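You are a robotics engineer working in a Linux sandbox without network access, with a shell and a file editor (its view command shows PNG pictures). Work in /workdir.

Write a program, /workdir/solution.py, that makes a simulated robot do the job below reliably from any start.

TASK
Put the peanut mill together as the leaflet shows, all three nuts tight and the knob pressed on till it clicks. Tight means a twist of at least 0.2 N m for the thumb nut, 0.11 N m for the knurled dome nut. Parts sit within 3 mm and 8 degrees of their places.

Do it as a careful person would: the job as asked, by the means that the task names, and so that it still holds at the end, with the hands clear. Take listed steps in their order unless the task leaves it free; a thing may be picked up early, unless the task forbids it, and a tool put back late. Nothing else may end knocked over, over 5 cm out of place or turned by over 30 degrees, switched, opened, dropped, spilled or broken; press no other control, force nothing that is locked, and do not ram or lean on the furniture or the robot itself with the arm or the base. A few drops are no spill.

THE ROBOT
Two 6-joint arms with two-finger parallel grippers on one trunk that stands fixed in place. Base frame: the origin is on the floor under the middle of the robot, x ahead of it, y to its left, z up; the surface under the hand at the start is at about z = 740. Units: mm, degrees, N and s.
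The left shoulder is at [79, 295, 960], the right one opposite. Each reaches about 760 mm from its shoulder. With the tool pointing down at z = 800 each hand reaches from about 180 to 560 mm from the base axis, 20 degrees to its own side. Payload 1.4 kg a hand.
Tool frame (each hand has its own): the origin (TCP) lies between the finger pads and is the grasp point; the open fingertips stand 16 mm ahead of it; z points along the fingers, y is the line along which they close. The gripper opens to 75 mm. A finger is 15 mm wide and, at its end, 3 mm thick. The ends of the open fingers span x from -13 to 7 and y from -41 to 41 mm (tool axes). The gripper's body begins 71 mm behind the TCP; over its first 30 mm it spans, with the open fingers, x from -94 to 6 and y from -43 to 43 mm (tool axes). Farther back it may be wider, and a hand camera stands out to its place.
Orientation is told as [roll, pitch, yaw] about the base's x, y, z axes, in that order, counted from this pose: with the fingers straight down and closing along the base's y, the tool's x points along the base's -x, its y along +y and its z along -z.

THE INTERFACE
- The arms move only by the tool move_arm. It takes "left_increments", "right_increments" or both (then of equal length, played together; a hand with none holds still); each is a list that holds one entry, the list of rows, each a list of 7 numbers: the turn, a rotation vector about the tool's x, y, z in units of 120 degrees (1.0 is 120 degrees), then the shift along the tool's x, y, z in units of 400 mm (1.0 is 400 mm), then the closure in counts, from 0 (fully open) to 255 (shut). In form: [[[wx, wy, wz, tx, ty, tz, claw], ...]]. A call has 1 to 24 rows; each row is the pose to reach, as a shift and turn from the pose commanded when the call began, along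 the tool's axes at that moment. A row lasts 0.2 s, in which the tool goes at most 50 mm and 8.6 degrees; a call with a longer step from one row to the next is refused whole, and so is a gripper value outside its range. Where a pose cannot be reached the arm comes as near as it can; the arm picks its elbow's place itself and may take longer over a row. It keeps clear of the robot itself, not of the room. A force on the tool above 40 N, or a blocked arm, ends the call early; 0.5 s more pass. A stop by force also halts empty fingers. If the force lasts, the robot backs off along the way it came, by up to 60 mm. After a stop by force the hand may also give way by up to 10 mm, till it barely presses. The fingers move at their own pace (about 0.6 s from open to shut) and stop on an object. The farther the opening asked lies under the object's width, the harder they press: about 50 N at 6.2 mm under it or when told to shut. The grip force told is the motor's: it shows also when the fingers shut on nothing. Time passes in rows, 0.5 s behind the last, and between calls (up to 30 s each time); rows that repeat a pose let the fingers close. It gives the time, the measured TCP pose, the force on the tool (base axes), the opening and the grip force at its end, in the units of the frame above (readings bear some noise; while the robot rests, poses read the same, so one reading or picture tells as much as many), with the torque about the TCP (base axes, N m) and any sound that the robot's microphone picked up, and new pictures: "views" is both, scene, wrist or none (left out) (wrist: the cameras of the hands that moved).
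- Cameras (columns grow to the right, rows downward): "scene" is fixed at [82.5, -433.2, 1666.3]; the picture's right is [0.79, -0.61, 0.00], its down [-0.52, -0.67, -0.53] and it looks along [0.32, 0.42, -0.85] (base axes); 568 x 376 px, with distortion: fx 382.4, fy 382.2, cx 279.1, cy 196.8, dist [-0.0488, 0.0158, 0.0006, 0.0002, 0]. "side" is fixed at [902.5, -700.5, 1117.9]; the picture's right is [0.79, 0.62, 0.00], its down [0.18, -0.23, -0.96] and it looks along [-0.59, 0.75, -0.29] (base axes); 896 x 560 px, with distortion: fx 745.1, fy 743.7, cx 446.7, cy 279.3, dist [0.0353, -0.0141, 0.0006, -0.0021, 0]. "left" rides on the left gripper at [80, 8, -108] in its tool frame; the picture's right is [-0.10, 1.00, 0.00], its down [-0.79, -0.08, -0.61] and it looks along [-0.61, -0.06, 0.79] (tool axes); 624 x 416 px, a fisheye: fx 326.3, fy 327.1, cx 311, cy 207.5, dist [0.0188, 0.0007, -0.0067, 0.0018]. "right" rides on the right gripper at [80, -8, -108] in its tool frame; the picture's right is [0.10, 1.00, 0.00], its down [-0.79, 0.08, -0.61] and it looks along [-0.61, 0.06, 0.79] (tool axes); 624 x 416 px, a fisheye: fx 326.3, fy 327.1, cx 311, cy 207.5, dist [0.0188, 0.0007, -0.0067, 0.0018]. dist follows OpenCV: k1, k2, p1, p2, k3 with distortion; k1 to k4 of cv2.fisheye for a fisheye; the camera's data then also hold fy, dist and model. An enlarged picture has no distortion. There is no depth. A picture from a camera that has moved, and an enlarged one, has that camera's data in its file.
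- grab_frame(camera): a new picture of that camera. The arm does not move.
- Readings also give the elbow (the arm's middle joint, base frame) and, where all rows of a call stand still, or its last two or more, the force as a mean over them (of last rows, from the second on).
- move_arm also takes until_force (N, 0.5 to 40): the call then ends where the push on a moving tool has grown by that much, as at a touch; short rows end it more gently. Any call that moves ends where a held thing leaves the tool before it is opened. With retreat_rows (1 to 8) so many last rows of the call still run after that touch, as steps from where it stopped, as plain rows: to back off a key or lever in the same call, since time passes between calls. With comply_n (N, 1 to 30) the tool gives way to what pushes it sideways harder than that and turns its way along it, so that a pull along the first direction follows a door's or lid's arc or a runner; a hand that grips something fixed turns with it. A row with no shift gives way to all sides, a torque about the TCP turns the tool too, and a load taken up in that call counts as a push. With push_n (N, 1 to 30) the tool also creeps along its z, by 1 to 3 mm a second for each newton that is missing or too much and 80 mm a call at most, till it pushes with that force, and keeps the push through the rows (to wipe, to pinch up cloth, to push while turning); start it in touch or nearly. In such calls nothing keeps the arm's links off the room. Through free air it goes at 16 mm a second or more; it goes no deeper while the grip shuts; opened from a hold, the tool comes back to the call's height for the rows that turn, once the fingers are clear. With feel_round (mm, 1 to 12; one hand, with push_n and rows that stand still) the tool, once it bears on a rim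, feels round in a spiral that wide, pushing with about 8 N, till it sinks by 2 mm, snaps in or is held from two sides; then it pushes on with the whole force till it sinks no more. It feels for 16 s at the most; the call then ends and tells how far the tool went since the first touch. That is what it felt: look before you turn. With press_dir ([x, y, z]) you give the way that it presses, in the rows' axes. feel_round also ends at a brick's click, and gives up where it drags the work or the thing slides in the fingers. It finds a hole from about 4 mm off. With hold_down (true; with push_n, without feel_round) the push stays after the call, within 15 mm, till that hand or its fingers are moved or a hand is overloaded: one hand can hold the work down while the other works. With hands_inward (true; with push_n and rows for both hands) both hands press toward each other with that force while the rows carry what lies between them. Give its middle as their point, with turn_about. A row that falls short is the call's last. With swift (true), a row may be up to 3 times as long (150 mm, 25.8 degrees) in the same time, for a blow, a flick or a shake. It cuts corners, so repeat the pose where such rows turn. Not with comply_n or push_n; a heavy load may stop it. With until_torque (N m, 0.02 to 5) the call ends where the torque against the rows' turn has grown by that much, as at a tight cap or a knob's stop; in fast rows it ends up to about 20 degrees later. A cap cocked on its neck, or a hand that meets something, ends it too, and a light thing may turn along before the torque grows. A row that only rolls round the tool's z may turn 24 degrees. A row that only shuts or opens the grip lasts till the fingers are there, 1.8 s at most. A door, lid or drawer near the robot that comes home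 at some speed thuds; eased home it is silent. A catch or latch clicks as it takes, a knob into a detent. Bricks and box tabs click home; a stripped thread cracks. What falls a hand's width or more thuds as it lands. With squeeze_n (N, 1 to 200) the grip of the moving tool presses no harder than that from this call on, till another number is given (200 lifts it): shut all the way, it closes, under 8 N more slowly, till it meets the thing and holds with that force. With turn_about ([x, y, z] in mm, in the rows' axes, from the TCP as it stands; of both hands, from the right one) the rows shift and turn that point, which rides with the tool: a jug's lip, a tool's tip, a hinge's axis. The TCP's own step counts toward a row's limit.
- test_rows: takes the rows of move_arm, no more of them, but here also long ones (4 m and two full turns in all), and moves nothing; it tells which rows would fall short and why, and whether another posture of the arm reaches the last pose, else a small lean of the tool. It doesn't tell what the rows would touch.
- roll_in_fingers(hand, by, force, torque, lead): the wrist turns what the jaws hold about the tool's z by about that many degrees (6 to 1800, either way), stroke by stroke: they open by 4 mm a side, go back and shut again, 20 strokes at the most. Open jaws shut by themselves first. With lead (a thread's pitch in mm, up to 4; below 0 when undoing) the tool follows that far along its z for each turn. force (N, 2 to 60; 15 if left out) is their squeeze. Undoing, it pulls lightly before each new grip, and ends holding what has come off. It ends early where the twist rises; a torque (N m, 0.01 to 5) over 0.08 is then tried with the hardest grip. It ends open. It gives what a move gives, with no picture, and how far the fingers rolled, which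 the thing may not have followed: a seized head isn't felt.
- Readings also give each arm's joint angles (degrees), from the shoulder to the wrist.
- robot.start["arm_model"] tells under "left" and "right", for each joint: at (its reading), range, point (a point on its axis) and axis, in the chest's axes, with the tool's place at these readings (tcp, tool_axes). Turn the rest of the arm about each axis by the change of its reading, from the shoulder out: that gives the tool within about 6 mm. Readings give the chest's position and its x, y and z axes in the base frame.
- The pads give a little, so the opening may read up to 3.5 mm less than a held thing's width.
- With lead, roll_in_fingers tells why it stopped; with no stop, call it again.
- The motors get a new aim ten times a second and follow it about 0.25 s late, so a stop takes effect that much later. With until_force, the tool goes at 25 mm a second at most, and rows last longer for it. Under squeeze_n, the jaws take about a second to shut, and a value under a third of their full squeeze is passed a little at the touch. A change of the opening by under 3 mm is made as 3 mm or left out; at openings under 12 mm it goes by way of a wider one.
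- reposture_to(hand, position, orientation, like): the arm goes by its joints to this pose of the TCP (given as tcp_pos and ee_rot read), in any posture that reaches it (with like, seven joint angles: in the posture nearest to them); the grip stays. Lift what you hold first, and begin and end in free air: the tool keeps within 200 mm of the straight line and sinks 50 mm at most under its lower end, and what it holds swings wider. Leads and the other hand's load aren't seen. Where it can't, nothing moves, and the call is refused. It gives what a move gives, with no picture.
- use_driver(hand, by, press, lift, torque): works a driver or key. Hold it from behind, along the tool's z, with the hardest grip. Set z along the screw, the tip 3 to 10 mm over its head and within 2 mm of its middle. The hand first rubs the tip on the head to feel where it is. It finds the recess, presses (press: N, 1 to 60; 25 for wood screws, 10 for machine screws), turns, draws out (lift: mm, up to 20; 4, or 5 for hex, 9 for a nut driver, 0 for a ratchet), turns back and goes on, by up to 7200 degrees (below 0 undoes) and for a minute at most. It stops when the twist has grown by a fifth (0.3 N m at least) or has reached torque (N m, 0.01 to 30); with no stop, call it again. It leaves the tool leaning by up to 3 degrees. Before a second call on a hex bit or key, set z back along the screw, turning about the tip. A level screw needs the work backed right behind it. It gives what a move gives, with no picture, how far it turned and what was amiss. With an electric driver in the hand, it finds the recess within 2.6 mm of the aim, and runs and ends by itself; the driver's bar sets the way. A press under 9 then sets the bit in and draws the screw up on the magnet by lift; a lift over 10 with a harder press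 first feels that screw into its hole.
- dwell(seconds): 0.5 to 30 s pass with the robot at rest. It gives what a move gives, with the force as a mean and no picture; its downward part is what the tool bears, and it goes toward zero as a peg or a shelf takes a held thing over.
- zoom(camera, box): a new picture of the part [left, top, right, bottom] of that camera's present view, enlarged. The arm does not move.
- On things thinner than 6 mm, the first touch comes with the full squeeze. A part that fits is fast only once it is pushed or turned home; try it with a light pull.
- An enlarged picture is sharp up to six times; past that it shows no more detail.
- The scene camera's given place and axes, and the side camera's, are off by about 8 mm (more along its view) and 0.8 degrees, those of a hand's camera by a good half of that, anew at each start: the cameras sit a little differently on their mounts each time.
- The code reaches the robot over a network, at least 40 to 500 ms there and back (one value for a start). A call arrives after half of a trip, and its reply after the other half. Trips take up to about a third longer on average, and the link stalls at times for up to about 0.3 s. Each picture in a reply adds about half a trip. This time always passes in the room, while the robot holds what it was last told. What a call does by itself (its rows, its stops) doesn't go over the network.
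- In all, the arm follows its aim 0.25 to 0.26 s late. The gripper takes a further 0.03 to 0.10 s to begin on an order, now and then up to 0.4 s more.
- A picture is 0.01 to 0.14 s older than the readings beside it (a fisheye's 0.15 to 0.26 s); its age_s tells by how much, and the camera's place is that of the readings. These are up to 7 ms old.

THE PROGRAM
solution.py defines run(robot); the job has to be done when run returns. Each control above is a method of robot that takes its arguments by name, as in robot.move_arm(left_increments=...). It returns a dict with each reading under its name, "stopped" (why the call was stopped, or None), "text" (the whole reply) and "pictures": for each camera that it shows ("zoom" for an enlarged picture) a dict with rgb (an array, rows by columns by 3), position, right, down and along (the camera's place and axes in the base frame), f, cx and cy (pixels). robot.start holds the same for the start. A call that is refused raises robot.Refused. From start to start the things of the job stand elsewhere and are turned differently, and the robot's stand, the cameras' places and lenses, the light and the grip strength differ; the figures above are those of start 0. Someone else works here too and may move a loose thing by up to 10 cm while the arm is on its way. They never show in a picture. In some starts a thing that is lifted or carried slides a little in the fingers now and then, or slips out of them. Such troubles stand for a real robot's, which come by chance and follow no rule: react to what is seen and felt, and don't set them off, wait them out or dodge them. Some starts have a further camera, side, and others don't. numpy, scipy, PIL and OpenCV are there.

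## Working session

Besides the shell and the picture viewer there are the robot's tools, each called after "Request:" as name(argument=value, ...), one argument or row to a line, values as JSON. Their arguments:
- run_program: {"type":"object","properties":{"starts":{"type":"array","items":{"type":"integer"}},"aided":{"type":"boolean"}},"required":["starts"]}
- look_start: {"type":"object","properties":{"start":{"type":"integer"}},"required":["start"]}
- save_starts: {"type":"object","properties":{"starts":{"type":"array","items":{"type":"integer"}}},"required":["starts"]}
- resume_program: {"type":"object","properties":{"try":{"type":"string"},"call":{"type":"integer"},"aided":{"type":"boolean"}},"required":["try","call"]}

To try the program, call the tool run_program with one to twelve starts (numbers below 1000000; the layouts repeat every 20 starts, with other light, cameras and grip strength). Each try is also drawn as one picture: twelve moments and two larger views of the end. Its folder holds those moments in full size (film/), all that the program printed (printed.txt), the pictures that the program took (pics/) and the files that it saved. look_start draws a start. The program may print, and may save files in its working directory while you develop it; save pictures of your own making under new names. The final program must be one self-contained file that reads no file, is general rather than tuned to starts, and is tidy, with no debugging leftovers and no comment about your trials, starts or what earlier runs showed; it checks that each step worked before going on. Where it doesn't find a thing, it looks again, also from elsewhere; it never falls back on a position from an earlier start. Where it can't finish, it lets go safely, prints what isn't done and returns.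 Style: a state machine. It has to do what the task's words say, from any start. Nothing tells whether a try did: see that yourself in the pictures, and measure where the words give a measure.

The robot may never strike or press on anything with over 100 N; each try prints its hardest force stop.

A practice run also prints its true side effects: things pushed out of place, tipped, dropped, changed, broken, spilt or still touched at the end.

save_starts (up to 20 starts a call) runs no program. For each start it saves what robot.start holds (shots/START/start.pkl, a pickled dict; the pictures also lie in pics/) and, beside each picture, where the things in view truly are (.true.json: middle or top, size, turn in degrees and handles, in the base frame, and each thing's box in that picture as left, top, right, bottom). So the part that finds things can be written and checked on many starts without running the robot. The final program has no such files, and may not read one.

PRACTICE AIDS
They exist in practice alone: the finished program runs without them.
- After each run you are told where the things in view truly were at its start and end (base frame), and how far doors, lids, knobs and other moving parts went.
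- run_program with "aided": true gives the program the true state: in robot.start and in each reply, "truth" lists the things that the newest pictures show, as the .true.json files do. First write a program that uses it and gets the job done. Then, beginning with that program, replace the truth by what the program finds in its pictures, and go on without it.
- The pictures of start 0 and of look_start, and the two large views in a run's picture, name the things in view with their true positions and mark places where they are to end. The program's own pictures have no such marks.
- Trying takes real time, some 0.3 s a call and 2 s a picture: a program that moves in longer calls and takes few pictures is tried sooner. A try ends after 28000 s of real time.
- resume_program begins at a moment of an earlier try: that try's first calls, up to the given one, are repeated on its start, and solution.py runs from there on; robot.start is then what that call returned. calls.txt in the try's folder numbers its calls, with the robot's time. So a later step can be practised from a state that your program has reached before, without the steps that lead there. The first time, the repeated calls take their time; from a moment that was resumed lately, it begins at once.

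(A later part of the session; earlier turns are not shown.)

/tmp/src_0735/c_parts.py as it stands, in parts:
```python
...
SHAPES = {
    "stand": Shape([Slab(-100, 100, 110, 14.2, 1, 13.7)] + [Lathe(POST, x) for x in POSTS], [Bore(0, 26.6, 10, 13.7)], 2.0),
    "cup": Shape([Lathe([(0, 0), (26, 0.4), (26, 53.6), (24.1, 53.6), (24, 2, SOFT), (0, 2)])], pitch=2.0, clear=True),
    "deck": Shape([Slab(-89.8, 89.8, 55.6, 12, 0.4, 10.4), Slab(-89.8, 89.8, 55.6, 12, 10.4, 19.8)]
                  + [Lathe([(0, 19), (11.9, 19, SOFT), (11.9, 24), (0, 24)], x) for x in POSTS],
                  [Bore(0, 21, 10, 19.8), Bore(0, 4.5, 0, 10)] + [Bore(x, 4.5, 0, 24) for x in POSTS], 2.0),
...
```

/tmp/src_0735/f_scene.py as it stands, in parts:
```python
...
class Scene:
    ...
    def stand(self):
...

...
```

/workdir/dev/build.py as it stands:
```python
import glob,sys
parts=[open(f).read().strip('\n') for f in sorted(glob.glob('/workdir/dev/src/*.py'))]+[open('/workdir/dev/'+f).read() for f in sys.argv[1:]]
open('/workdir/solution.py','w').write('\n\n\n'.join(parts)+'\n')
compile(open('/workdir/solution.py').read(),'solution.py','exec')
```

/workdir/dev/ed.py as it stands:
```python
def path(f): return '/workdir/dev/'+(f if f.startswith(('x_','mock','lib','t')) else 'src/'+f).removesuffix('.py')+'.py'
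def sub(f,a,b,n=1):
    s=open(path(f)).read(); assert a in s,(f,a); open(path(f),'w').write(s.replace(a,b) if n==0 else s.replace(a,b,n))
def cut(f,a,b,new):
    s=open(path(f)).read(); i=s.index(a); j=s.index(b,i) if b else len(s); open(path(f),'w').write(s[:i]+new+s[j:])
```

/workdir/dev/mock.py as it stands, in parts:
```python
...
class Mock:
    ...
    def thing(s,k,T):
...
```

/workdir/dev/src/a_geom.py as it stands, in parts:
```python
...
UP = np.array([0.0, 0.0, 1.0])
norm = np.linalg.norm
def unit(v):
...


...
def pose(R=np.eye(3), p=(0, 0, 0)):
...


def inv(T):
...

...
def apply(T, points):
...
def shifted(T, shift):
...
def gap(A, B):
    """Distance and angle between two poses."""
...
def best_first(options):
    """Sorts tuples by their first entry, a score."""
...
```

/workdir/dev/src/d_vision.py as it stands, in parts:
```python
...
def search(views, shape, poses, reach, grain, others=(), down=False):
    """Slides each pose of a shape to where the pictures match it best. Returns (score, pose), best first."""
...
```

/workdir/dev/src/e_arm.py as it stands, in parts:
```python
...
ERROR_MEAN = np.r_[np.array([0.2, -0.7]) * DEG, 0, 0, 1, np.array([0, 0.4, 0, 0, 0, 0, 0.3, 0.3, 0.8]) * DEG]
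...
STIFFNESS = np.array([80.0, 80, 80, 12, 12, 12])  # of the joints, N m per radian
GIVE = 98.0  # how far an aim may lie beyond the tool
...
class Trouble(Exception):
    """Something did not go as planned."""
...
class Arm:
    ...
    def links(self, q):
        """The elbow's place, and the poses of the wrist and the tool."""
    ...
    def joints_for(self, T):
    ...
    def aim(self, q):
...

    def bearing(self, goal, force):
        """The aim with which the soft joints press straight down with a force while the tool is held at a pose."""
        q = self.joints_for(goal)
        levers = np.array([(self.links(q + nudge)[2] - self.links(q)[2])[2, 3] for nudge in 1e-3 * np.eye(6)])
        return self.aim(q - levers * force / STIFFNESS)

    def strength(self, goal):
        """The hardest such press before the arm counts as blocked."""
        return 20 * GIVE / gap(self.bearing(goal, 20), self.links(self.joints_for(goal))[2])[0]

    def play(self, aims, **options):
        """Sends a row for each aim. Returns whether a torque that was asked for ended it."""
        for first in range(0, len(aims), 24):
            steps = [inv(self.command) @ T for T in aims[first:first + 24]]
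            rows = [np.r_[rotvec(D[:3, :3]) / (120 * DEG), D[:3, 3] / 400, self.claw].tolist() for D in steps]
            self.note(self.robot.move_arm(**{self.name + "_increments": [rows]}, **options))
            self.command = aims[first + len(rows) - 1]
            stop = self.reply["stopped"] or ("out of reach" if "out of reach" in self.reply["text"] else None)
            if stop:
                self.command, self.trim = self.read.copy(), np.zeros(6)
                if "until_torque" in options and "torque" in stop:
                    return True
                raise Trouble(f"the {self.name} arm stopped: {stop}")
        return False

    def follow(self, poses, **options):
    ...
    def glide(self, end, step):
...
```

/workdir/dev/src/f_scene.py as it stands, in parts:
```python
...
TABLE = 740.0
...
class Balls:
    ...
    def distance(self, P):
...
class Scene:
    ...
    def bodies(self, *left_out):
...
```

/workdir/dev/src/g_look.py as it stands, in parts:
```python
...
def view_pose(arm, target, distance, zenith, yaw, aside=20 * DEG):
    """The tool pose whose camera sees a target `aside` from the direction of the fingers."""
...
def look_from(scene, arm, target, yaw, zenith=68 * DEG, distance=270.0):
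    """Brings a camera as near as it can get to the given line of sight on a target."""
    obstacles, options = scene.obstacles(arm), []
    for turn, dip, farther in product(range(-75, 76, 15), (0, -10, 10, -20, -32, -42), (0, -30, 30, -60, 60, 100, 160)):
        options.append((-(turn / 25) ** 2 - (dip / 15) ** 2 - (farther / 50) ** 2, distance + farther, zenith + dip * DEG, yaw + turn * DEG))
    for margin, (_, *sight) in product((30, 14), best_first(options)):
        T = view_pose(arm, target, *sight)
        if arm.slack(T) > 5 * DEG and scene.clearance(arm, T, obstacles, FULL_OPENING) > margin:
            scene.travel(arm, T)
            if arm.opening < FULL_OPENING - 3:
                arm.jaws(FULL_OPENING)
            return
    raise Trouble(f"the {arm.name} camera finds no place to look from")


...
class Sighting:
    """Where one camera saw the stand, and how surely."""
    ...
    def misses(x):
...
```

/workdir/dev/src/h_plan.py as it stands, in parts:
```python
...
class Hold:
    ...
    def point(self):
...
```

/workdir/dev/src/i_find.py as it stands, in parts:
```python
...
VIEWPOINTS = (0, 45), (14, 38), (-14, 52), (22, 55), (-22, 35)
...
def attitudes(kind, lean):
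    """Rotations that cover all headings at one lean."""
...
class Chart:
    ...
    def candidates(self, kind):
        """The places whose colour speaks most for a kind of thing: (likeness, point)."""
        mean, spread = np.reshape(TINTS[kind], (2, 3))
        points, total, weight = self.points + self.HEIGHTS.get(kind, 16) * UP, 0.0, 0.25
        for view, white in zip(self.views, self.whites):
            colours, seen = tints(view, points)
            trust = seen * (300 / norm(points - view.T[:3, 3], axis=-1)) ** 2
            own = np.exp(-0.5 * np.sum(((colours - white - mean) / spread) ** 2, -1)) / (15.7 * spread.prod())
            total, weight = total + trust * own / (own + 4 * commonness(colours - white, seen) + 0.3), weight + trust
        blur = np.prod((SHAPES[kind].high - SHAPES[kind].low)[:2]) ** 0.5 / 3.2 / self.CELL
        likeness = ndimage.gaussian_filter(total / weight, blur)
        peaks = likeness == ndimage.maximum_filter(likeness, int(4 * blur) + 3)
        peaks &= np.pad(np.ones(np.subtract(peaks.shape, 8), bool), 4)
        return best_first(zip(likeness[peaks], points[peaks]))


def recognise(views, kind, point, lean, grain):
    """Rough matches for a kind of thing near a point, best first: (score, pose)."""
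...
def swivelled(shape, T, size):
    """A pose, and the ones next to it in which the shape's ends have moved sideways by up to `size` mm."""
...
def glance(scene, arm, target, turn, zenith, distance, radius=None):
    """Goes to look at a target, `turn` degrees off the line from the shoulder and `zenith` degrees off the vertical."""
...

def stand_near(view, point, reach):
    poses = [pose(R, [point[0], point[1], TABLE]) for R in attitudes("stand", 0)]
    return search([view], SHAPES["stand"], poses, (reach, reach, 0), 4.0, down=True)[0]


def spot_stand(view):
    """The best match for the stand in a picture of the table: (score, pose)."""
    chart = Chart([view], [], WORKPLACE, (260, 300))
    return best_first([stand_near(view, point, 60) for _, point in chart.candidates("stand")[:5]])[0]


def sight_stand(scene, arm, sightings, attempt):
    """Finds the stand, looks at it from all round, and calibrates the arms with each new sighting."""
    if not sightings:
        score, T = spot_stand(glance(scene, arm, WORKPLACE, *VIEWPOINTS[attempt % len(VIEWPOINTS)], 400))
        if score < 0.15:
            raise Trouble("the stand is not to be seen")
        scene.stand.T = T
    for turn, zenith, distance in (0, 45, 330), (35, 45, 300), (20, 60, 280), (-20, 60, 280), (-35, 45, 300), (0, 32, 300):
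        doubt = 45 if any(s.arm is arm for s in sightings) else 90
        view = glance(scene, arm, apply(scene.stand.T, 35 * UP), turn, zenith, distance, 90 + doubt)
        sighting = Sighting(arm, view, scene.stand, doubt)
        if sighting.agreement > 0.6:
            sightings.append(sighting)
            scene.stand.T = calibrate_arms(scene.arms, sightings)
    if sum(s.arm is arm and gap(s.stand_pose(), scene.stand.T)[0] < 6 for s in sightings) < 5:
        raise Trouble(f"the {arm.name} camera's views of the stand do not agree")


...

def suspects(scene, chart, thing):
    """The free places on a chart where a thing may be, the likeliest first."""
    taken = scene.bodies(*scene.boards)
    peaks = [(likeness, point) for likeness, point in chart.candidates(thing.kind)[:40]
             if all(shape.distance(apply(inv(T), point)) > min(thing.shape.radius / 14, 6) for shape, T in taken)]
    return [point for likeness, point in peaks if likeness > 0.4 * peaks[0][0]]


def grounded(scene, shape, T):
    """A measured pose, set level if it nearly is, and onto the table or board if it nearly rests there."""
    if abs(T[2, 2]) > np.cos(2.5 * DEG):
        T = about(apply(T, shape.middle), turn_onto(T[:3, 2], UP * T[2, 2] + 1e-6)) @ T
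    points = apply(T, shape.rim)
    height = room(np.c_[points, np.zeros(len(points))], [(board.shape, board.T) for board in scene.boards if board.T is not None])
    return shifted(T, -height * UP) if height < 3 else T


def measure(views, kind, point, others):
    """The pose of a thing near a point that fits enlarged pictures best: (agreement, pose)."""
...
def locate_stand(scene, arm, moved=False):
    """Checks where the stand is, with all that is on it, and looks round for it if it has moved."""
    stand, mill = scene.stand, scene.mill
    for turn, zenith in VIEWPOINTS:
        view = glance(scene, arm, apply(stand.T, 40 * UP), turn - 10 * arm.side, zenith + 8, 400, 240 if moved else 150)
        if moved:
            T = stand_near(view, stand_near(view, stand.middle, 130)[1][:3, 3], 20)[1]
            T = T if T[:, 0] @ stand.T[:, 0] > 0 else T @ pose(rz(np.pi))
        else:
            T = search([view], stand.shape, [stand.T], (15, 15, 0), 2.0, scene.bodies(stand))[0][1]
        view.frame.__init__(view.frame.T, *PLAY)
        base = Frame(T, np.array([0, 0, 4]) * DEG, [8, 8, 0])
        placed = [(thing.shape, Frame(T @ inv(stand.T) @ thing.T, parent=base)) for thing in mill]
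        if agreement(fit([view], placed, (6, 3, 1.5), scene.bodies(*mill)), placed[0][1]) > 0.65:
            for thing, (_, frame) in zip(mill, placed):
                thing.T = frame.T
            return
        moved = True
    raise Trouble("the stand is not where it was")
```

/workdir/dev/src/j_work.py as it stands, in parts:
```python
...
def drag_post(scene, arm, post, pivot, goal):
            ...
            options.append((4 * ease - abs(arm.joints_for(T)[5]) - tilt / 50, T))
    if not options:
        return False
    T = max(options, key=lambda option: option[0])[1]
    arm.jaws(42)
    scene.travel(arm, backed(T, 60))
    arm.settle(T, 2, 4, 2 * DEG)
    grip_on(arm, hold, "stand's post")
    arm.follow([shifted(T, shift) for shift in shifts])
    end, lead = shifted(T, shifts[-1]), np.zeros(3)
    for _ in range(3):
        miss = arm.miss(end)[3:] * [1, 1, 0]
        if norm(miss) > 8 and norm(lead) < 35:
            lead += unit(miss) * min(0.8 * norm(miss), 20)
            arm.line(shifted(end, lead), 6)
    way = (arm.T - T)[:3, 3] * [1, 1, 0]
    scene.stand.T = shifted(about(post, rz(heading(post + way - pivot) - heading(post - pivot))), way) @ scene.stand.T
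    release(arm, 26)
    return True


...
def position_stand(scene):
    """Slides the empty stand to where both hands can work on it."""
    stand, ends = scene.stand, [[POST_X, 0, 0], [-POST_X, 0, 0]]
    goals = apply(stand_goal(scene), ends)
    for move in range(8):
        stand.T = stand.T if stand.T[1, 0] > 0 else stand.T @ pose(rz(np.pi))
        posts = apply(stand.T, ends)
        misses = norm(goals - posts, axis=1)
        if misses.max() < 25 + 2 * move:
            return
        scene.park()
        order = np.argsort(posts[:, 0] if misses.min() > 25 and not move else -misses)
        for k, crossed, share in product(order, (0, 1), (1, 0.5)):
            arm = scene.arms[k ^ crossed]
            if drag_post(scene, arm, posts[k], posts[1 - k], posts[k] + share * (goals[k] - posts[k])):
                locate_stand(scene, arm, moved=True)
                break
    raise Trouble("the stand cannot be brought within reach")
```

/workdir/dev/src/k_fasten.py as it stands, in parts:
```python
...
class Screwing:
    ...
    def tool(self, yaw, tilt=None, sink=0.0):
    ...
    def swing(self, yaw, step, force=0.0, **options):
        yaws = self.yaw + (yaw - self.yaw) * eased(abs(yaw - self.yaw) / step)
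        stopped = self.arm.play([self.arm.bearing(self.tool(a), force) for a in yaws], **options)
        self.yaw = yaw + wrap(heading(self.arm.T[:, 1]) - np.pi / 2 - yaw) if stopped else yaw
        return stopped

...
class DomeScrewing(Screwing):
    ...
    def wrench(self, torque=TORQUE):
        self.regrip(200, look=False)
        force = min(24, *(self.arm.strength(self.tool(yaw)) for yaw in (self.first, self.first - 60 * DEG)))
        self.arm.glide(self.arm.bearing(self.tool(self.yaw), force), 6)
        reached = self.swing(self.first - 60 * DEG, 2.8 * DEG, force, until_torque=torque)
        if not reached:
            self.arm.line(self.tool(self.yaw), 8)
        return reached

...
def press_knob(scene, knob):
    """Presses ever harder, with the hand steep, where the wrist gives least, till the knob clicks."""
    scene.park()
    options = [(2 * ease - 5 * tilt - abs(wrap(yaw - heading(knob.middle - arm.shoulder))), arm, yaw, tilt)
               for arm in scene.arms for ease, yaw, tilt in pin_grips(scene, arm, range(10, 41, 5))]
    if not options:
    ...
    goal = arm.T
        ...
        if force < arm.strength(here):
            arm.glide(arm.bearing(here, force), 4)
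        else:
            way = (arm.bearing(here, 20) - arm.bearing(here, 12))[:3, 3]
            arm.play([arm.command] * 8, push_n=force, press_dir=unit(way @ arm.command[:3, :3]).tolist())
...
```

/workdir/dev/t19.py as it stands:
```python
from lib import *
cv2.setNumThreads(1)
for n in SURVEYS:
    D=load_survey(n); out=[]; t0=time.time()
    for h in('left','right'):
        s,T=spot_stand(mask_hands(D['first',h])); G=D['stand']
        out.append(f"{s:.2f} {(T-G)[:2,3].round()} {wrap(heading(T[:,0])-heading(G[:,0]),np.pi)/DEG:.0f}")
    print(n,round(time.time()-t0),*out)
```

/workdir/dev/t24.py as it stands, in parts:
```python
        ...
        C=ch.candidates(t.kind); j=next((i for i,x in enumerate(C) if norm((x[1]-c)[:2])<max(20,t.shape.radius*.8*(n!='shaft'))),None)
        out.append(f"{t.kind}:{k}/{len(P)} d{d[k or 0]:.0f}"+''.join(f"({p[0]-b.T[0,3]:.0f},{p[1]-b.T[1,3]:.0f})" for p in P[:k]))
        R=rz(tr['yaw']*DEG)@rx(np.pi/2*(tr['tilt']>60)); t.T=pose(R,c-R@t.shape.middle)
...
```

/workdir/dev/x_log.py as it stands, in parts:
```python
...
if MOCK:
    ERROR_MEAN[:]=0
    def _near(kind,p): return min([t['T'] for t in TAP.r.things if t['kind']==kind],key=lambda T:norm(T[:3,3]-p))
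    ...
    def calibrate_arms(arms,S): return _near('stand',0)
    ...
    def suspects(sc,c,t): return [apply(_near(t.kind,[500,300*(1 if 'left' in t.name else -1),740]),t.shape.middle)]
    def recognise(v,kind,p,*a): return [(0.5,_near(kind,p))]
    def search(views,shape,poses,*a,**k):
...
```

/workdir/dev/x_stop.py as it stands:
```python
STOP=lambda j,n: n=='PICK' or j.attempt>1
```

```bash
cd /workdir/dev; python3 - <<'E'
from ed import *
sub('i_find',"ndimage.gaussian_filter(total / weight, blur)",'ndimage.gaussian_filter(total / weight, blur, mode="constant")')
cut('i_find','def suspects','def grounded','''def suspects(scene, chart, thing):
    """The free places on a chart where a thing may be, the likeliest first."""
    def free(point):
        spots = [(shape, apply(inv(T), point)) for shape, T in scene.bodies(*scene.boards)]
        return all(shape.distance(spot) > 1 and norm(spot - shape.middle) > 14 for shape, spot in spots)

    peaks = [(likeness, point) for likeness, point in chart.candidates(thing.kind)[:40] if free(point)]
    return [point for likeness, point in peaks if likeness > 0.4 * peaks[0][0]]


''')
sub('t24',"        out.append(f","        if k!=0 or d[0]>25: out.append(f")
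E
(python3 t24.py left > /tmp/a.txt &  python3 t24.py right > /tmp/b.txt; wait; cat /tmp/a.txt /tmp/b.txt); grep -n "drag\|stand" ../runs/022_start40/calls.log | tail -32 | cut -c1-220
```

```text
022_start40/0078 left 2
022_start40/0222 left deck:0/1 d32 auger:1/8 d4(222,-234) 2
022_start42/0078 left cup:1/2 d20(64,24) 2
022_start42/0240 left deck:0/3 d51 shaft:1/3 d4(122,-20) cup:2/4 d26(90,-64)(68,8) 2
022_start49/0079 left deck:0/1 d26 cup:1/5 d18(52,46) auger:1/9 d9(182,-114) 2
022_start50/0079 left deck:0/1 d36 2
022_start50/0241 left deck:0/1 d34 2
022_start52/0079 left deck:0/3 d38 2
022_start52/0241 left deck:0/2 d36 cup:1/6 d4(126,74) 2
022_start53/0078 left deck:0/2 d42 1
022_start59/0079 left deck:0/2 d42 1
022_start59/0235 left deck:0/1 d43 2
022_start40/0152 right crank:0/1 d28 dome:2/11 d1(-26,-122)(-76,-126) 2
022_start42/0172 right 1
022_start49/0167 right dome:1/6 d12(138,-204) 2
022_start50/0167 right 1
022_start50/0287 right dome:3/15 d6(216,-260)(182,-254)(-88,-92) 2
022_start52/0173 right dome:1/8 d6(168,-210) 1
022_start53/0143 right crank:0/1 d33 1
022_start59/0161 right crank:0/1 d25 dome:1/6 d9(140,-206) 1
299:339 568.7 r position_stand>locate_stand>glance seconds=0.5 [276.3, -145.2, 979.8] [-1.8, -36.4, 54.2] F [0.0, 1.3, -0.2] M [0.02, -0.01, -0.01] 74.8 0.1  
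301:342 572.0 r position_stand>locate_stand>glance seconds=0.5 [326.1, -149.1, 999.5] [-2.8, -28.8, 68.3] F [-1.1, 0.7, 0.1] M [0.01, -0.01, -0.01] 74.8 0.0  
302:# 343 stand 0.71 [389.52  -4.67] lean 0 yaw 74 | [402, 4, 798] yaw 74 tilt 0 z [740, 856]
304:345 576.9 r position_stand>drag_post>jaws 2 squeeze_n=200 [348.6, -373.7, 981.6] [-0.9, -23.1, 1.6] F [0.2, -0.1, 0.7] M [0.0, 0.0, 0.01] 41.8 0.2  
305:346 581.0 r drag_post>travel>sweep 17 [337.7, -57.3, 843.2] [3.8, -36.1, -16.3] F [-0.1, 0.6, 0.9] M [-0.02, 0.04, 0.01] 41.8 0.1  
306:347 583.0 r drag_post>settle>line 7 [370.3, -67.4, 794.3] [3.2, -36.2, -15.9] F [-0.8, 0.0, 1.3] M [-0.04, 0.05, -0.01] 41.8 0.0  
307:348 584.2 r drag_post>grip_on>jaws 2 squeeze_n=200.0 [373.7, -59.9, 795.9] [4.9, -36.6, -15.8] F [0.5, 3.2, -0.5] M [-0.77, 0.39, -0.19] 16.9 49.4  
308:# 348 grip stand's post 16.9
309:349 586.5 r position_stand>drag_post>follow 8 [378.0, -63.1, 794.5] [2.4, -30.6, -8.9] F [-12.1, 2.6, 8.8] M [-0.29, -0.24, 0.17] 16.5 50.0  
310:350 588.5 r position_stand>drag_post>line 7 [380.0, -64.9, 793.7] [2.7, -27.3, -6.8] F [-15.6, 5.8, 12.6] M [-0.89, 0.0, 0.06] 16.7 49.6  
311:351 590.5 r position_stand>drag_post>line 7 [382.4, -66.2, 792.8] [3.8, -23.7, -6.1] F [-18.9, 6.4, 14.9] M [-0.84, 0.05, 0.02] 16.9 50.2  
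312:352 593.7 r drag_post>release>relax 13 [378.7, -61.5, 794.3] [4.1, -23.3, -5.6] F [0.5, 3.5, 2.0] M [-0.72, 0.3, -0.12] 16.9 49.7  
313:353 594.9 r drag_post>release>jaws 2 squeeze_n=200 [380.1, -60.6, 794.7] [4.4, -23.4, -5.7] F [-0.4, 1.7, 1.0] M [-0.12, -0.01, -0.05] 41.8 0.0  
314:354 597.2 r drag_post>release>line 8 [360.7, -62.7, 837.4] [4.1, -23.3, -5.8] F [-2.9, -3.7, -0.8] M [0.04, -0.05, -0.04] 42.0 0.2  
317:357 602.2 r position_stand>locate_stand>glance seconds=0.5 [278.6, -143.9, 980.2] [-1.9, -36.4, 53.9] F [0.4, 0.1, 0.3] M [-0.02, -0.02, 0.0] 75.0 0.0  
319:360 605.4 r position_stand>locate_stand>glance seconds=0.5 [328.7, -148.6, 999.1] [-2.8, -28.9, 68.0] F [-1.6, 0.0, -1.7] M [0.03, -0.03, 0.0] 75.0 0.1  
320:# 361 stand 0.72 [389.19  -5.44] lean 0 yaw 74 | [402, 4, 798] yaw 74 tilt 0 z [740, 856]
322:363 610.4 r position_stand>drag_post>jaws 2 squeeze_n=200 [350.5, -372.6, 982.3] [-0.7, -23.1, 1.5] F [0.6, -0.2, -0.1] M [0.0, 0.01, 0.01] 42.0 0.0  
323:364 614.5 r drag_post>travel>sweep 17 [337.5, -59.5, 842.8] [3.6, -35.9, -16.2] F [-0.4, 0.5, 1.5] M [-0.02, 0.04, -0.05] 42.0 0.0  
324:365 616.5 r drag_post>settle>line 7 [370.3, -68.9, 792.9] [3.2, -36.5, -16.0] F [-0.7, -1.1, 0.4] M [-0.02, -0.01, 0.02] 42.0 0.2  
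325:366 617.9 r drag_post>grip_on>jaws 2 squeeze_n=200.0 [373.0, -59.9, 795.0] [4.6, -36.5, -15.5] F [2.2, 2.7, 1.5] M [-0.7, 0.33, -0.15] 16.9 50.2  
326:# 366 grip stand's post 16.9
327:367 620.2 r position_stand>drag_post>follow 8 [377.2, -63.2, 793.7] [2.4, -30.3, -9.1] F [-14.7, 1.7, 9.7] M [-0.37, -0.31, 0.08] 16.5 49.7  
328:368 622.3 r position_stand>drag_post>line 7 [379.6, -64.9, 793.0] [2.5, -26.8, -7.0] F [-16.0, 6.0, 12.7] M [-0.85, -0.02, 0.09] 16.7 50.2  
329:369 624.3 r position_stand>drag_post>line 7 [381.6, -66.4, 792.2] [3.4, -23.9, -6.2] F [-18.7, 6.6, 14.9] M [-0.9, -0.27, 0.03] 16.9 50.2  
330:370 627.5 r drag_post>release>relax 13 [377.8, -61.5, 793.8] [3.8, -23.6, -5.7] F [-0.2, 3.7, 1.9] M [-0.56, 0.28, -0.12] 16.9 50.1  
331:371 628.7 r drag_post>release>jaws 2 squeeze_n=200 [379.5, -60.4, 794.5] [4.3, -24.0, -6.1] F [-0.8, 0.9, 1.4] M [-0.06, -0.02, 0.02] 41.8 0.1  
332:372 630.9 r drag_post>release>line 8 [358.0, -61.1, 837.2] [4.0, -23.6, -6.2] F [0.8, -0.6, -0.3] M [0.02, -0.01, 0.02] 41.8 0.0  
335:375 636.2 r position_stand>locate_stand>glance seconds=0.5 [277.8, -145.6, 978.7] [-1.8, -36.3, 53.7] F [0.9, 0.0, -0.4] M [0.01, 0.01, -0.01] 74.8 0.0  
337:378 639.5 r position_stand>locate_stand>glance seconds=0.5 [326.8, -148.8, 999.1] [-2.9, -28.7, 68.2] F [-1.4, 0.3, -1.1] M [0.01, 0.0, -0.04] 74.8 0.0  
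338:# 379 stand 0.79 [387.82  -4.45] lean 0 yaw 74 | [402, 4, 798] yaw 74 tilt 0 z [740, 856]
339:# 379 TROUBLE the stand cannot be brought within reach
```

```bash
cd /workdir/dev; python3 - <<'E'
from ed import *
cut('e_arm','    def bearing','    def play','''    def bearing(self, goal, force):
        """The aim with which the soft joints exert a force while the tool is held at a pose."""
        q = self.joints_for(goal)
        levers = np.array([(self.links(q + nudge)[2] - self.links(q)[2])[:3, 3] for nudge in 1e-3 * np.eye(6)])
        return self.aim(q + levers @ force / STIFFNESS)

    def strength(self, goal):
        """The hardest downward force before the arm counts as blocked."""
        return 20 * GIVE / gap(self.bearing(goal, -20 * UP), self.links(self.joints_for(goal))[2])[0]

''')
sub('k_fasten',"self.arm.bearing(self.tool(a), force)","self.arm.bearing(self.tool(a), -force * UP)")
sub('k_fasten',"self.arm.bearing(self.tool(self.yaw), force)","self.arm.bearing(self.tool(self.yaw), -force * UP)")
sub('k_fasten',"arm.bearing(here, force)","arm.bearing(here, -force * UP)")
sub('k_fasten',"(arm.bearing(here, 20) - arm.bearing(here, 12))","(arm.bearing(here, -20 * UP) - arm.bearing(here, -12 * UP))")
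cut('j_work',"    arm.follow([shifted(T, shift) for shift in shifts])","    way = (arm.T - T)",'''    pulls = 5 * unit(np.diff([np.zeros(3), *shifts], axis=0)) + 1.5 * UP
    arm.glide(arm.bearing(T, pulls[0]), 8)
    arm.play([arm.bearing(shifted(T, shift), pull) for shift, pull in zip(shifts, pulls)])
    for force in (8, 11, 14):
        miss = arm.miss(shifted(T, shifts[-1]))[3:] * [1, 1, 0]
        if norm(miss) > 9:
            arm.glide(arm.bearing(shifted(T, shifts[-1]), force * (unit(miss) + 0.3 * UP)), 6)
''')
sub('j_work',"""        if misses.max() < 25 + 2 * move:""","""        if misses.max() < 24 + move ** 2 / 2:""")
cut('i_find','def stand_near','def spot_stand','''def stand_near(view, point, reach):
    """The best match for the stand within reach of a point: (score, pose)."""
    shape = SHAPES["stand"]
    poses = [pose(R, [point[0], point[1], TABLE]) for R in attitudes("stand", 0)]
    rough = search([view], shape, poses, (reach, reach, 0), 4.0, down=True)[:3]
    return best_first(search([view], shape, swivelled(shape, T, 9), (16, 16, 0), 1.8)[0] for _, T in rough)[0]


''')
sub('i_find',"""        view = glance(scene, arm, apply(scene.stand.T, 35 * UP), turn, zenith, distance, 90 + doubt)
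        sighting = Sighting(arm, view, scene.stand, doubt)
        if sighting.agreement > 0.6:
""","""        view = glance(scene, arm, apply(scene.stand.T, 35 * UP), turn, zenith, distance, 90 + doubt)
        sighting = Sighting(arm, view, scene.stand, doubt)
        if sighting.agreement > 0.7:
""")
sub('i_find',"placed[0][1]) > 0.65:","placed[0][1]) > 0.8:")
sub('g_look',"(0, -10, 10, -20, -32, -42)","(0, -10, 10, -20, 20, -32, 30, -42)")
sub('g_look',"""        T = view_pose(arm, target, *sight)
""","""        T = view_pose(arm, target, *sight)
""")
sub('x_log',"def recognise(v,kind,p,*a): return [(0.5,_near(kind,p))]","def measure(v,kind,p,*a): return 0.9,_near(kind,p)")
E
grep -h sighting ../runs/022*/notes.log | awk '{print $4}' | sort -n | uniq -c | tr '\n' ';'; echo; grep -h " stand 0" ../runs/022*/notes.log | cut -c1-120; cat ../runs/022_start54/notes.log | head -30 | cut -c1-150
```

```text
      1 0.36;      1 0.41;      2 0.47;      1 0.48;      1 0.7;      1 0.83;      1 0.89;      1 0.9;      7 0.91;     19 0.92;     22 0.93;     24 0.94;     12 0.95;      1 0.96;
# 200 stand 0.94 [428.47  -2.19] lean 0 yaw 48 | [440, -6, 798] yaw 48 tilt 0 z [740, 856]
# 246 stand 0.95 [430.31  -5.05] lean 0 yaw 48 | [441, -6, 798] yaw 48 tilt 0 z [740, 856]
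# 262 stand 0.93 [390.57   6.  ] lean 0 yaw 73 | [402, 5, 798] yaw 73 tilt 0 z [740, 856]
# 289 stand 0.96 [390.74   7.35] lean 0 yaw 74 | [402, 5, 798] yaw 73 tilt 0 z [740, 856]
# 307 stand 0.78 [387.42  -3.35] lean 0 yaw 74 | [402, 4, 798] yaw 74 tilt 0 z [740, 856]
# 325 stand 0.78 [388.03  -2.62] lean 0 yaw 74 | [402, 4, 798] yaw 74 tilt 0 z [740, 856]
# 343 stand 0.71 [389.52  -4.67] lean 0 yaw 74 | [402, 4, 798] yaw 74 tilt 0 z [740, 856]
# 361 stand 0.72 [389.19  -5.44] lean 0 yaw 74 | [402, 4, 798] yaw 74 tilt 0 z [740, 856]
# 379 stand 0.79 [387.82  -4.45] lean 0 yaw 74 | [402, 4, 798] yaw 74 tilt 0 z [740, 856]
# 218 stand 0.95 [576.53 -15.92] lean 0 yaw 84 | [587, -16, 798] yaw -97 tilt 0 z [740, 856]
# 226 stand 0.82 [516.7  -53.94] lean 0 yaw 36 | [513, -54, 798] yaw 35 tilt 0 z [740, 856]
# 246 stand 0.95 [445.09  -7.34] lean 0 yaw 86 | [445, -8, 798] yaw 86 tilt 0 z [740, 856]
# 219 stand 0.91 [529.8   12.04] lean 0 yaw 121 | [530, 18, 798] yaw -59 tilt 0 z [740, 856]
# 219 stand 0.94 [610.8   29.19] lean 0 yaw 85 | [618, 27, 798] yaw 84 tilt 0 z [740, 856]
# 204 stand 0.94 [447.33  16.25] lean 0 yaw 159 | [462, 18, 798] yaw -20 tilt 0 z [740, 856]
# 220 stand 0.94 [389.17 -20.76] lean 0 yaw 115 | [402, -20, 798] yaw -65 tilt 0 z [740, 856]
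# 238 stand 0.93 [401.06  -7.03] lean 0 yaw 104 | [415, -6, 798] yaw -76 tilt 0 z [740, 856]
# 213 stand 0.93 [542.35 -52.34] lean 0 yaw 161 | [549, -51, 798] yaw -19 tilt 0 z [740, 856]
# 0 == CALIBRATE cup t 0 cpu 1
# 15 sighting 0.94 [ 465.45 -211.93  734.29]
# 18 sighting 0.94 [ 478.74 -210.01  739.49]
# 21 sighting 0.93 [ 482.68 -210.73  739.57]
# 24 sighting 0.93 [ 480.4  -208.6   740.82]
# 27 sighting 0.92 [ 479.98 -208.82  741.14]
# 27 TROUBLE the left camera finds no place to look from
# 27 == RECOVER cup t 38 cpu 3
# 27 == CALIBRATE cup t 38 cpu 3
# 41 sighting 0.48 [ 757.95 -256.21  733.02]
# 44 sighting 0.41 [ 757.45 -211.28  748.95]
# 47 sighting 0.47 [ 756.99 -221.99  741.52]
# 50 sighting 0.47 [ 741.44 -280.48  750.1 ]
# 53 sighting 0.36 [ 745.95 -265.01  745.57]
# 53 TROUBLE the right camera finds no place to look from
```

```bash
cd /workdir/dev; python3 - <<'E'
from ed import *
sub('i_find',"""            scene.stand.T = calibrate_arms(scene.arms, sightings)
""","""            scene.stand.T = calibrate_arms(scene.arms, sightings)
        elif not sightings:
            raise Trouble("what looked like the stand is not it")
""")
sub('i_find',"    for turn, zenith in VIEWPOINTS:\n","    for tried, (turn, zenith) in enumerate(VIEWPOINTS):\n")
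sub('i_find',"placed[0][1]) > 0.8:","placed[0][1]) > 0.83 - 0.03 * tried:")
E
echo "STOP=lambda j,n: j.attempt>3" > x_stop.py; python3 t19.py; python3 build.py x_common.py x_stop.py x_log.py; (python3 mock.py 20 | tail -5) & (python3 mock.py 33 | tail -5); wait
```

```text
20 1 0.51 [ 13. -19.] -1 0.42 [22. 19.] 1
22 0 0.63 [15. -3.] -1 0.43 [46. 26.] 3
23 1 0.59 [-16. -16.] -2 0.54 [ -6. -11.] 2
25 1 0.53 [ 18. -23.] -0 0.59 [7. 7.] -0
27 1 0.49 [-31.   3.] -3 0.37 [-56. -39.] -5
28 1 0.36 [-28.  43.] -0 0.46 [-28. -10.] -4
29 1 0.53 [  9. -25.] -3 0.46 [-20. -33.] -3
30 1 0.50 [-10.  16.] -1 0.50 [ 5. 23.] 1
32 1 0.62 [ 9. -8.] -5 0.38 [60. 21.] 2
33 1 0.45 [ 31. -18.] -3 0.47 [24. 11.] 1
38 1 0.32 [-40.  33.] 1 0.54 [6. 2.] -3
39 1 0.58 [12. -7.] 2 0.46 [-1. 16.] -0
483 POSITION: the stand cannot be brought within reach
639 POSITION: the stand cannot be brought within reach
795 POSITION: the stand cannot be brought within reach
calls 795 cpu 15
mock 33 sim 1841 pics 90 cpu 15
483 POSITION: the stand cannot be brought within reach
639 POSITION: the stand cannot be brought within reach
795 POSITION: the stand cannot be brought within reach
calls 795 cpu 15
mock 20 sim 1840 pics 90 cpu 15
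```

```bash
cd /workdir/dev; cat mock.py
```

```text
"""crude stand-in robot: catches Python errors and planning failures before a real try. usage: mock.py START..."""
import sys,os,glob,json,pickle,runpy,time,traceback
import numpy as np,cv2
from scipy.spatial.transform import Rotation
sys.path.insert(0,'/workdir/dev'); import kin
COL=dict(stand=(170,45,35),hopper=(170,45,35),cup=(150,130,105),deck=(175,160,140),ring=(60,55,55),shaft=(120,105,95),auger=(215,195,160),seal=(40,65,125),nut=(170,120,20),lid=(225,210,180),spacer=(50,130,55),crank=(45,40,40),dome=(200,190,180),knob=(150,90,35),board=(205,160,100))
class Mock:
    class Refused(Exception): pass
    def __init__(s,G,n):
        s.G=G; S=pickle.load(open(f'/workdir/shots/{n%20}/start.pkl','rb')); s.t=0; s.T={h:kin.read_pose(S,h) for h in kin.SIDE}; s.cmd=dict(s.T); s.op={h:75. for h in s.T}; s.held={}
        s.lens={h:S['pictures'][h] for h in s.T}; s.M={h:kin.inv(s.T[h])@G['camera_pose'](s.lens[h]) for h in s.T}
        seen={(t['name'],tuple(t['centre'])):t for f in glob.glob(f'/workdir/shots/{n%20}/pics/*.true.json') for t in json.load(open(f))['things']}
        s.things=[dict(t=t,kind=G['NAMES'][t['name']],T=G['true_pose'](t)) for t in seen.values()]
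        f=f'/tmp/gt{n%20+20}.pkl'; s.inv={v:k for k,v in G['NAMES'].items()}
        if os.path.exists(f): s.things=[s.thing(k,T) for k,T in pickle.load(open(f,'rb')).items()]
        for t in s.things: t['shape']=G['SHAPES'][t['kind']]
        s.start={**S,'truth':s.truth()}; s.pics=0
    def thing(s,k,T):
        kind=k if k in s.inv else k.split()[-1]; return dict(t=dict(name=s.inv[kind],tilt=0),kind=kind,T=T,shape=s.G['SHAPES'][kind])
    def adopt(s,sc,truth):
        s.things=[s.thing(k,t.T) for k,t in sc.things.items() if t.T is not None]
        for a in sc.arms:
            T=a.T; a.errors=0*a.errors; a.bias=np.eye(4); a.trim[:]=0; a.mount=a.told_mount=s.M[a.name]; a.read=a.command=s.T[a.name]=s.cmd[a.name]=T; s.op[a.name]=a.opening
            if a.held: s.things.append(s.thing(a.held.name,T@a.grip)); s.held[a.name]=(s.things[-1],a.grip)
    def truth(s):
        A=s.G['apply']
        return [dict(t['t'],centre=A(t['T'],t['shape'].middle).round(1).tolist(),yaw=round(np.degrees(s.G['heading'](t['T'][:,0])),1),foot_top_z=[round(t['T'][2,3],1),0],T=t['T']) for t in s.things]
    def reply(s,**k):
        r=dict(stopped=None,time_s=round(s.t,1),text='',pictures={}); r.update(k)
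        for h,T in s.T.items(): r.update({h+'_tcp_pos':T[:3,3].round(2).tolist(),h+'_ee_rot':Rotation.from_matrix(T[:3,:3]@kin.DOWN).as_euler('xyz',degrees=True).round(2).tolist(),h+'_opening':s.op[h],h+'_contact_force':(0.6*(T-s.cmd[h])[:3,3]).tolist(),h+'_moment':[0,0,0],h+'_grasp_force':30*(h in s.held)})
        return r
    def dwell(s,seconds): s.t+=seconds+.5; return s.reply()
    def move_arm(s,**k):
        G=s.G; n=0
        for h in s.T:
            if h+'_increments' not in k: continue
            rows=k[h+'_increments'][0]; P=s.cmd[h]; n=len(rows); assert 1<=n<=24
            for r in rows:
                T=s.cmd[h]@kin.pose(kin.rot(np.radians(120)*np.array(r[:3])),400*np.array(r[3:6])); d,a=G['gap'](P,T); P=T; f=3 if k.get('swift') else 1
                if d>50*f or np.degrees(a)>8.6*f or not 0<=r[6]<=255: raise s.Refused(f'step {d} {np.degrees(a)} {r[6]}')
                q=kin.ik(h,T)
                if q is None or any(q<kin.Q_LO) or any(q>kin.Q_HI): print('MOCK unreachable',h,T[:3,3])
            z0=s.T[h][2,3]; s.cmd[h]=T; T=T.copy(); op=75*(1-rows[-1][6]/255)
            if h in s.held and (op<s.op[h]-.5 if s.held[h][0]['kind']=='deck' else op>s.op[h]+.5): del s.held[h]; s.op[h]=op
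            for t in s.things:
                if t['kind']=='deck' and h not in s.held and s.op[h]<34<op and np.linalg.norm((T-t['T'])[:3,3])<35: s.held[h]=(t,kin.inv(T)@t['T']); s.op[h]=34
            if h in s.held:
                t,g=s.held[h]; oth=[(o['shape'],o['T']) for o in s.things if o is not t]
                if 'MOCK_FLOOR' in G:
                    T[2,3]+=max(0,G['MOCK_FLOOR'](s,t,T@g))
                if t['kind']=='stand':
                    e=np.array([75*np.sign(kin.inv(g)[0,3]),0,0]); p=G['apply'](T@g,e)*[1,1,0]+[0,0,740]; o=G['apply'](t['T'],-e); u=G['unit'](p-o)
                    t['T']=kin.pose(G['rz'](G['heading'](u*e[0])),p-75*u); s.held[h]=(t,kin.inv(T)@t['T'])
                elif not any(f.kind==t['kind'] and G['gap'](f.T,t['T'])[0]<20 for f in G['JOB'].scene.mill): t['T']=T@g
                elif t['kind'] in('crank','knob'):
                    c=[x for x in s.things if x['kind']=='crank'][0]; p=G['apply'](T@g,[68.3*(t is c),0,0]); M=G['about'](c['T'][:3,3],G['rz'](G['heading'](p-c['T'][:3,3])-G['heading'](c['T'][:,0])))
                    for x in {id(x):x for x in(c,t)}.values(): x['T']=M@x['T']
                    s.held[h]=(t,kin.inv(T)@t['T'])
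            else:
                if op<s.op[h]:
                    ys=np.arange(-s.op[h]/2,s.op[h]/2,.25); Pn=np.array([[(x,y,z) for y in ys] for x,z in((6,15),(3,15),(0,15),(4,12.5),(1,10.5),(4,8),(-3,10),(0,8),(-2,3),(-5,5),(2,3))])
                    for t in sorted(s.things,key=lambda t:t['kind'] in('shaft','stand','crank')):
                        ins=(t['shape'].distance(G['apply'](kin.inv(t['T'])@T,Pn))<0).any(0)
                        if ins.any() and np.ptp(ys[ins])>op and 'board' not in t['kind']:
                            op=op if t['kind']=='seal' else np.ptp(ys[ins]); g=kin.inv(T)@t['T']; g[1,3]-=(ys[ins][0]+ys[ins][-1])/2; s.held[h]=(t,g); break
                s.op[h]=op
            s.T[h]=T
        s.t+=0.8+0.2*n; return s.reply(stopped='torque' if k.get('until_torque',0)>0.13 else None,text='snap' if G['JOB'].part and G['JOB'].part.name=='knob' and G['JOB'].part.fitted else '')
    def render(s,h,p):
        G=s.G; C=s.T[h]@s.M[h]; p=dict(p,position=C[:3,3],right=C[:3,0],down=C[:3,1],along=C[:3,2]); im=np.full(p['rgb'].shape,(160,110,60),np.uint8); B=kin.inv(C); polys=[]
        for t in s.things+[dict(shape=G['gripper_shape'](s.op[h]),T=s.T[h],kind='g')]:
            for b in t['shape'].bodies[:6]:
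                E=b.creases(2)+(b.silhouettes(G['apply'](kin.inv(t['T']),C[:3,3]),1) if t['kind']!='g' else []); P=G['apply'](B@t['T'],G['join_edges'](E)[0])
                if P[:,2].min()>5: polys.append((P[:,2].mean()+(999 if 'board' in t['kind'] else 150 if t['kind']=='stand' else 0),G['lens_pixels'](p,P),COL.get(t['kind'].split()[-1],(30,28,26))))
        for _,u,c in sorted(polys,key=lambda a:-a[0]): cv2.fillConvexPoly(im,cv2.convexHull((np.clip(u,-9999,9999)*16).astype(np.int32)),c,cv2.LINE_AA,4)
        p['rgb']=im; s.t+=0.6; s.pics+=1; return p
    def grab_frame(s,camera): return dict(pictures={camera:s.render(camera,s.lens[camera])},text='',truth=s.truth())
    def zoom(s,camera,box):
        L=s.lens[camera]; assert box[0]>=0 and box[1]>=0 and box[2]<=624 and box[3]<=416,box
        u=(np.array(box,float).reshape(2,2)-[L['cx'],L['cy']])/L['f']; r=np.linalg.norm(u,axis=1,keepdims=True); u=u*np.tan(r)/r; f=624/np.ptp(u,axis=0).max(); c=312-f*u.mean(0)
        return dict(pictures={'zoom':s.render(camera,dict(f=f,cx=c[0],cy=c[1],rgb=np.zeros((624,624,3))))},text='',truth=s.truth())
if __name__=='__main__':
  for n in map(int,sys.argv[1:]):
    d=f'/tmp/mock/start{n}'; os.makedirs(d,exist_ok=True); os.chdir(d); G={'MOCK':True,'__name__':'solution'}; exec(compile(open('/workdir/solution.py').read(),'solution.py','exec'),G); m=Mock(G,n); t0=time.time()
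    try: G['run'](m)
    except Exception: print(''.join(traceback.format_exc().splitlines(True)[-7:]))
    print('mock',n,'sim',round(m.t),'pics',m.pics,'cpu',round(time.time()-t0))
```

```bash
cd /workdir/dev; python3 - <<'E'
from ed import *
sub('j_work',"        if norm(miss) > 9:","        if miss @ unit(pulls[-1]) > 9:")
sub('x_log',"    ERROR_MEAN[:]=0","    ERROR_MEAN[:]=0; STIFFNESS*=3")
E
python3 build.py x_common.py x_stop.py x_log.py; (python3 mock.py 20 | tail -5) & (python3 mock.py 33 | tail -5); wait
```

```text
The mill is assembled.
calls 1017 cpu 68
mock 20 sim 1881 pics 207 cpu 68
The mill is assembled.
calls 1053 cpu 70
mock 33 sim 1944 pics 211 cpu 71
```

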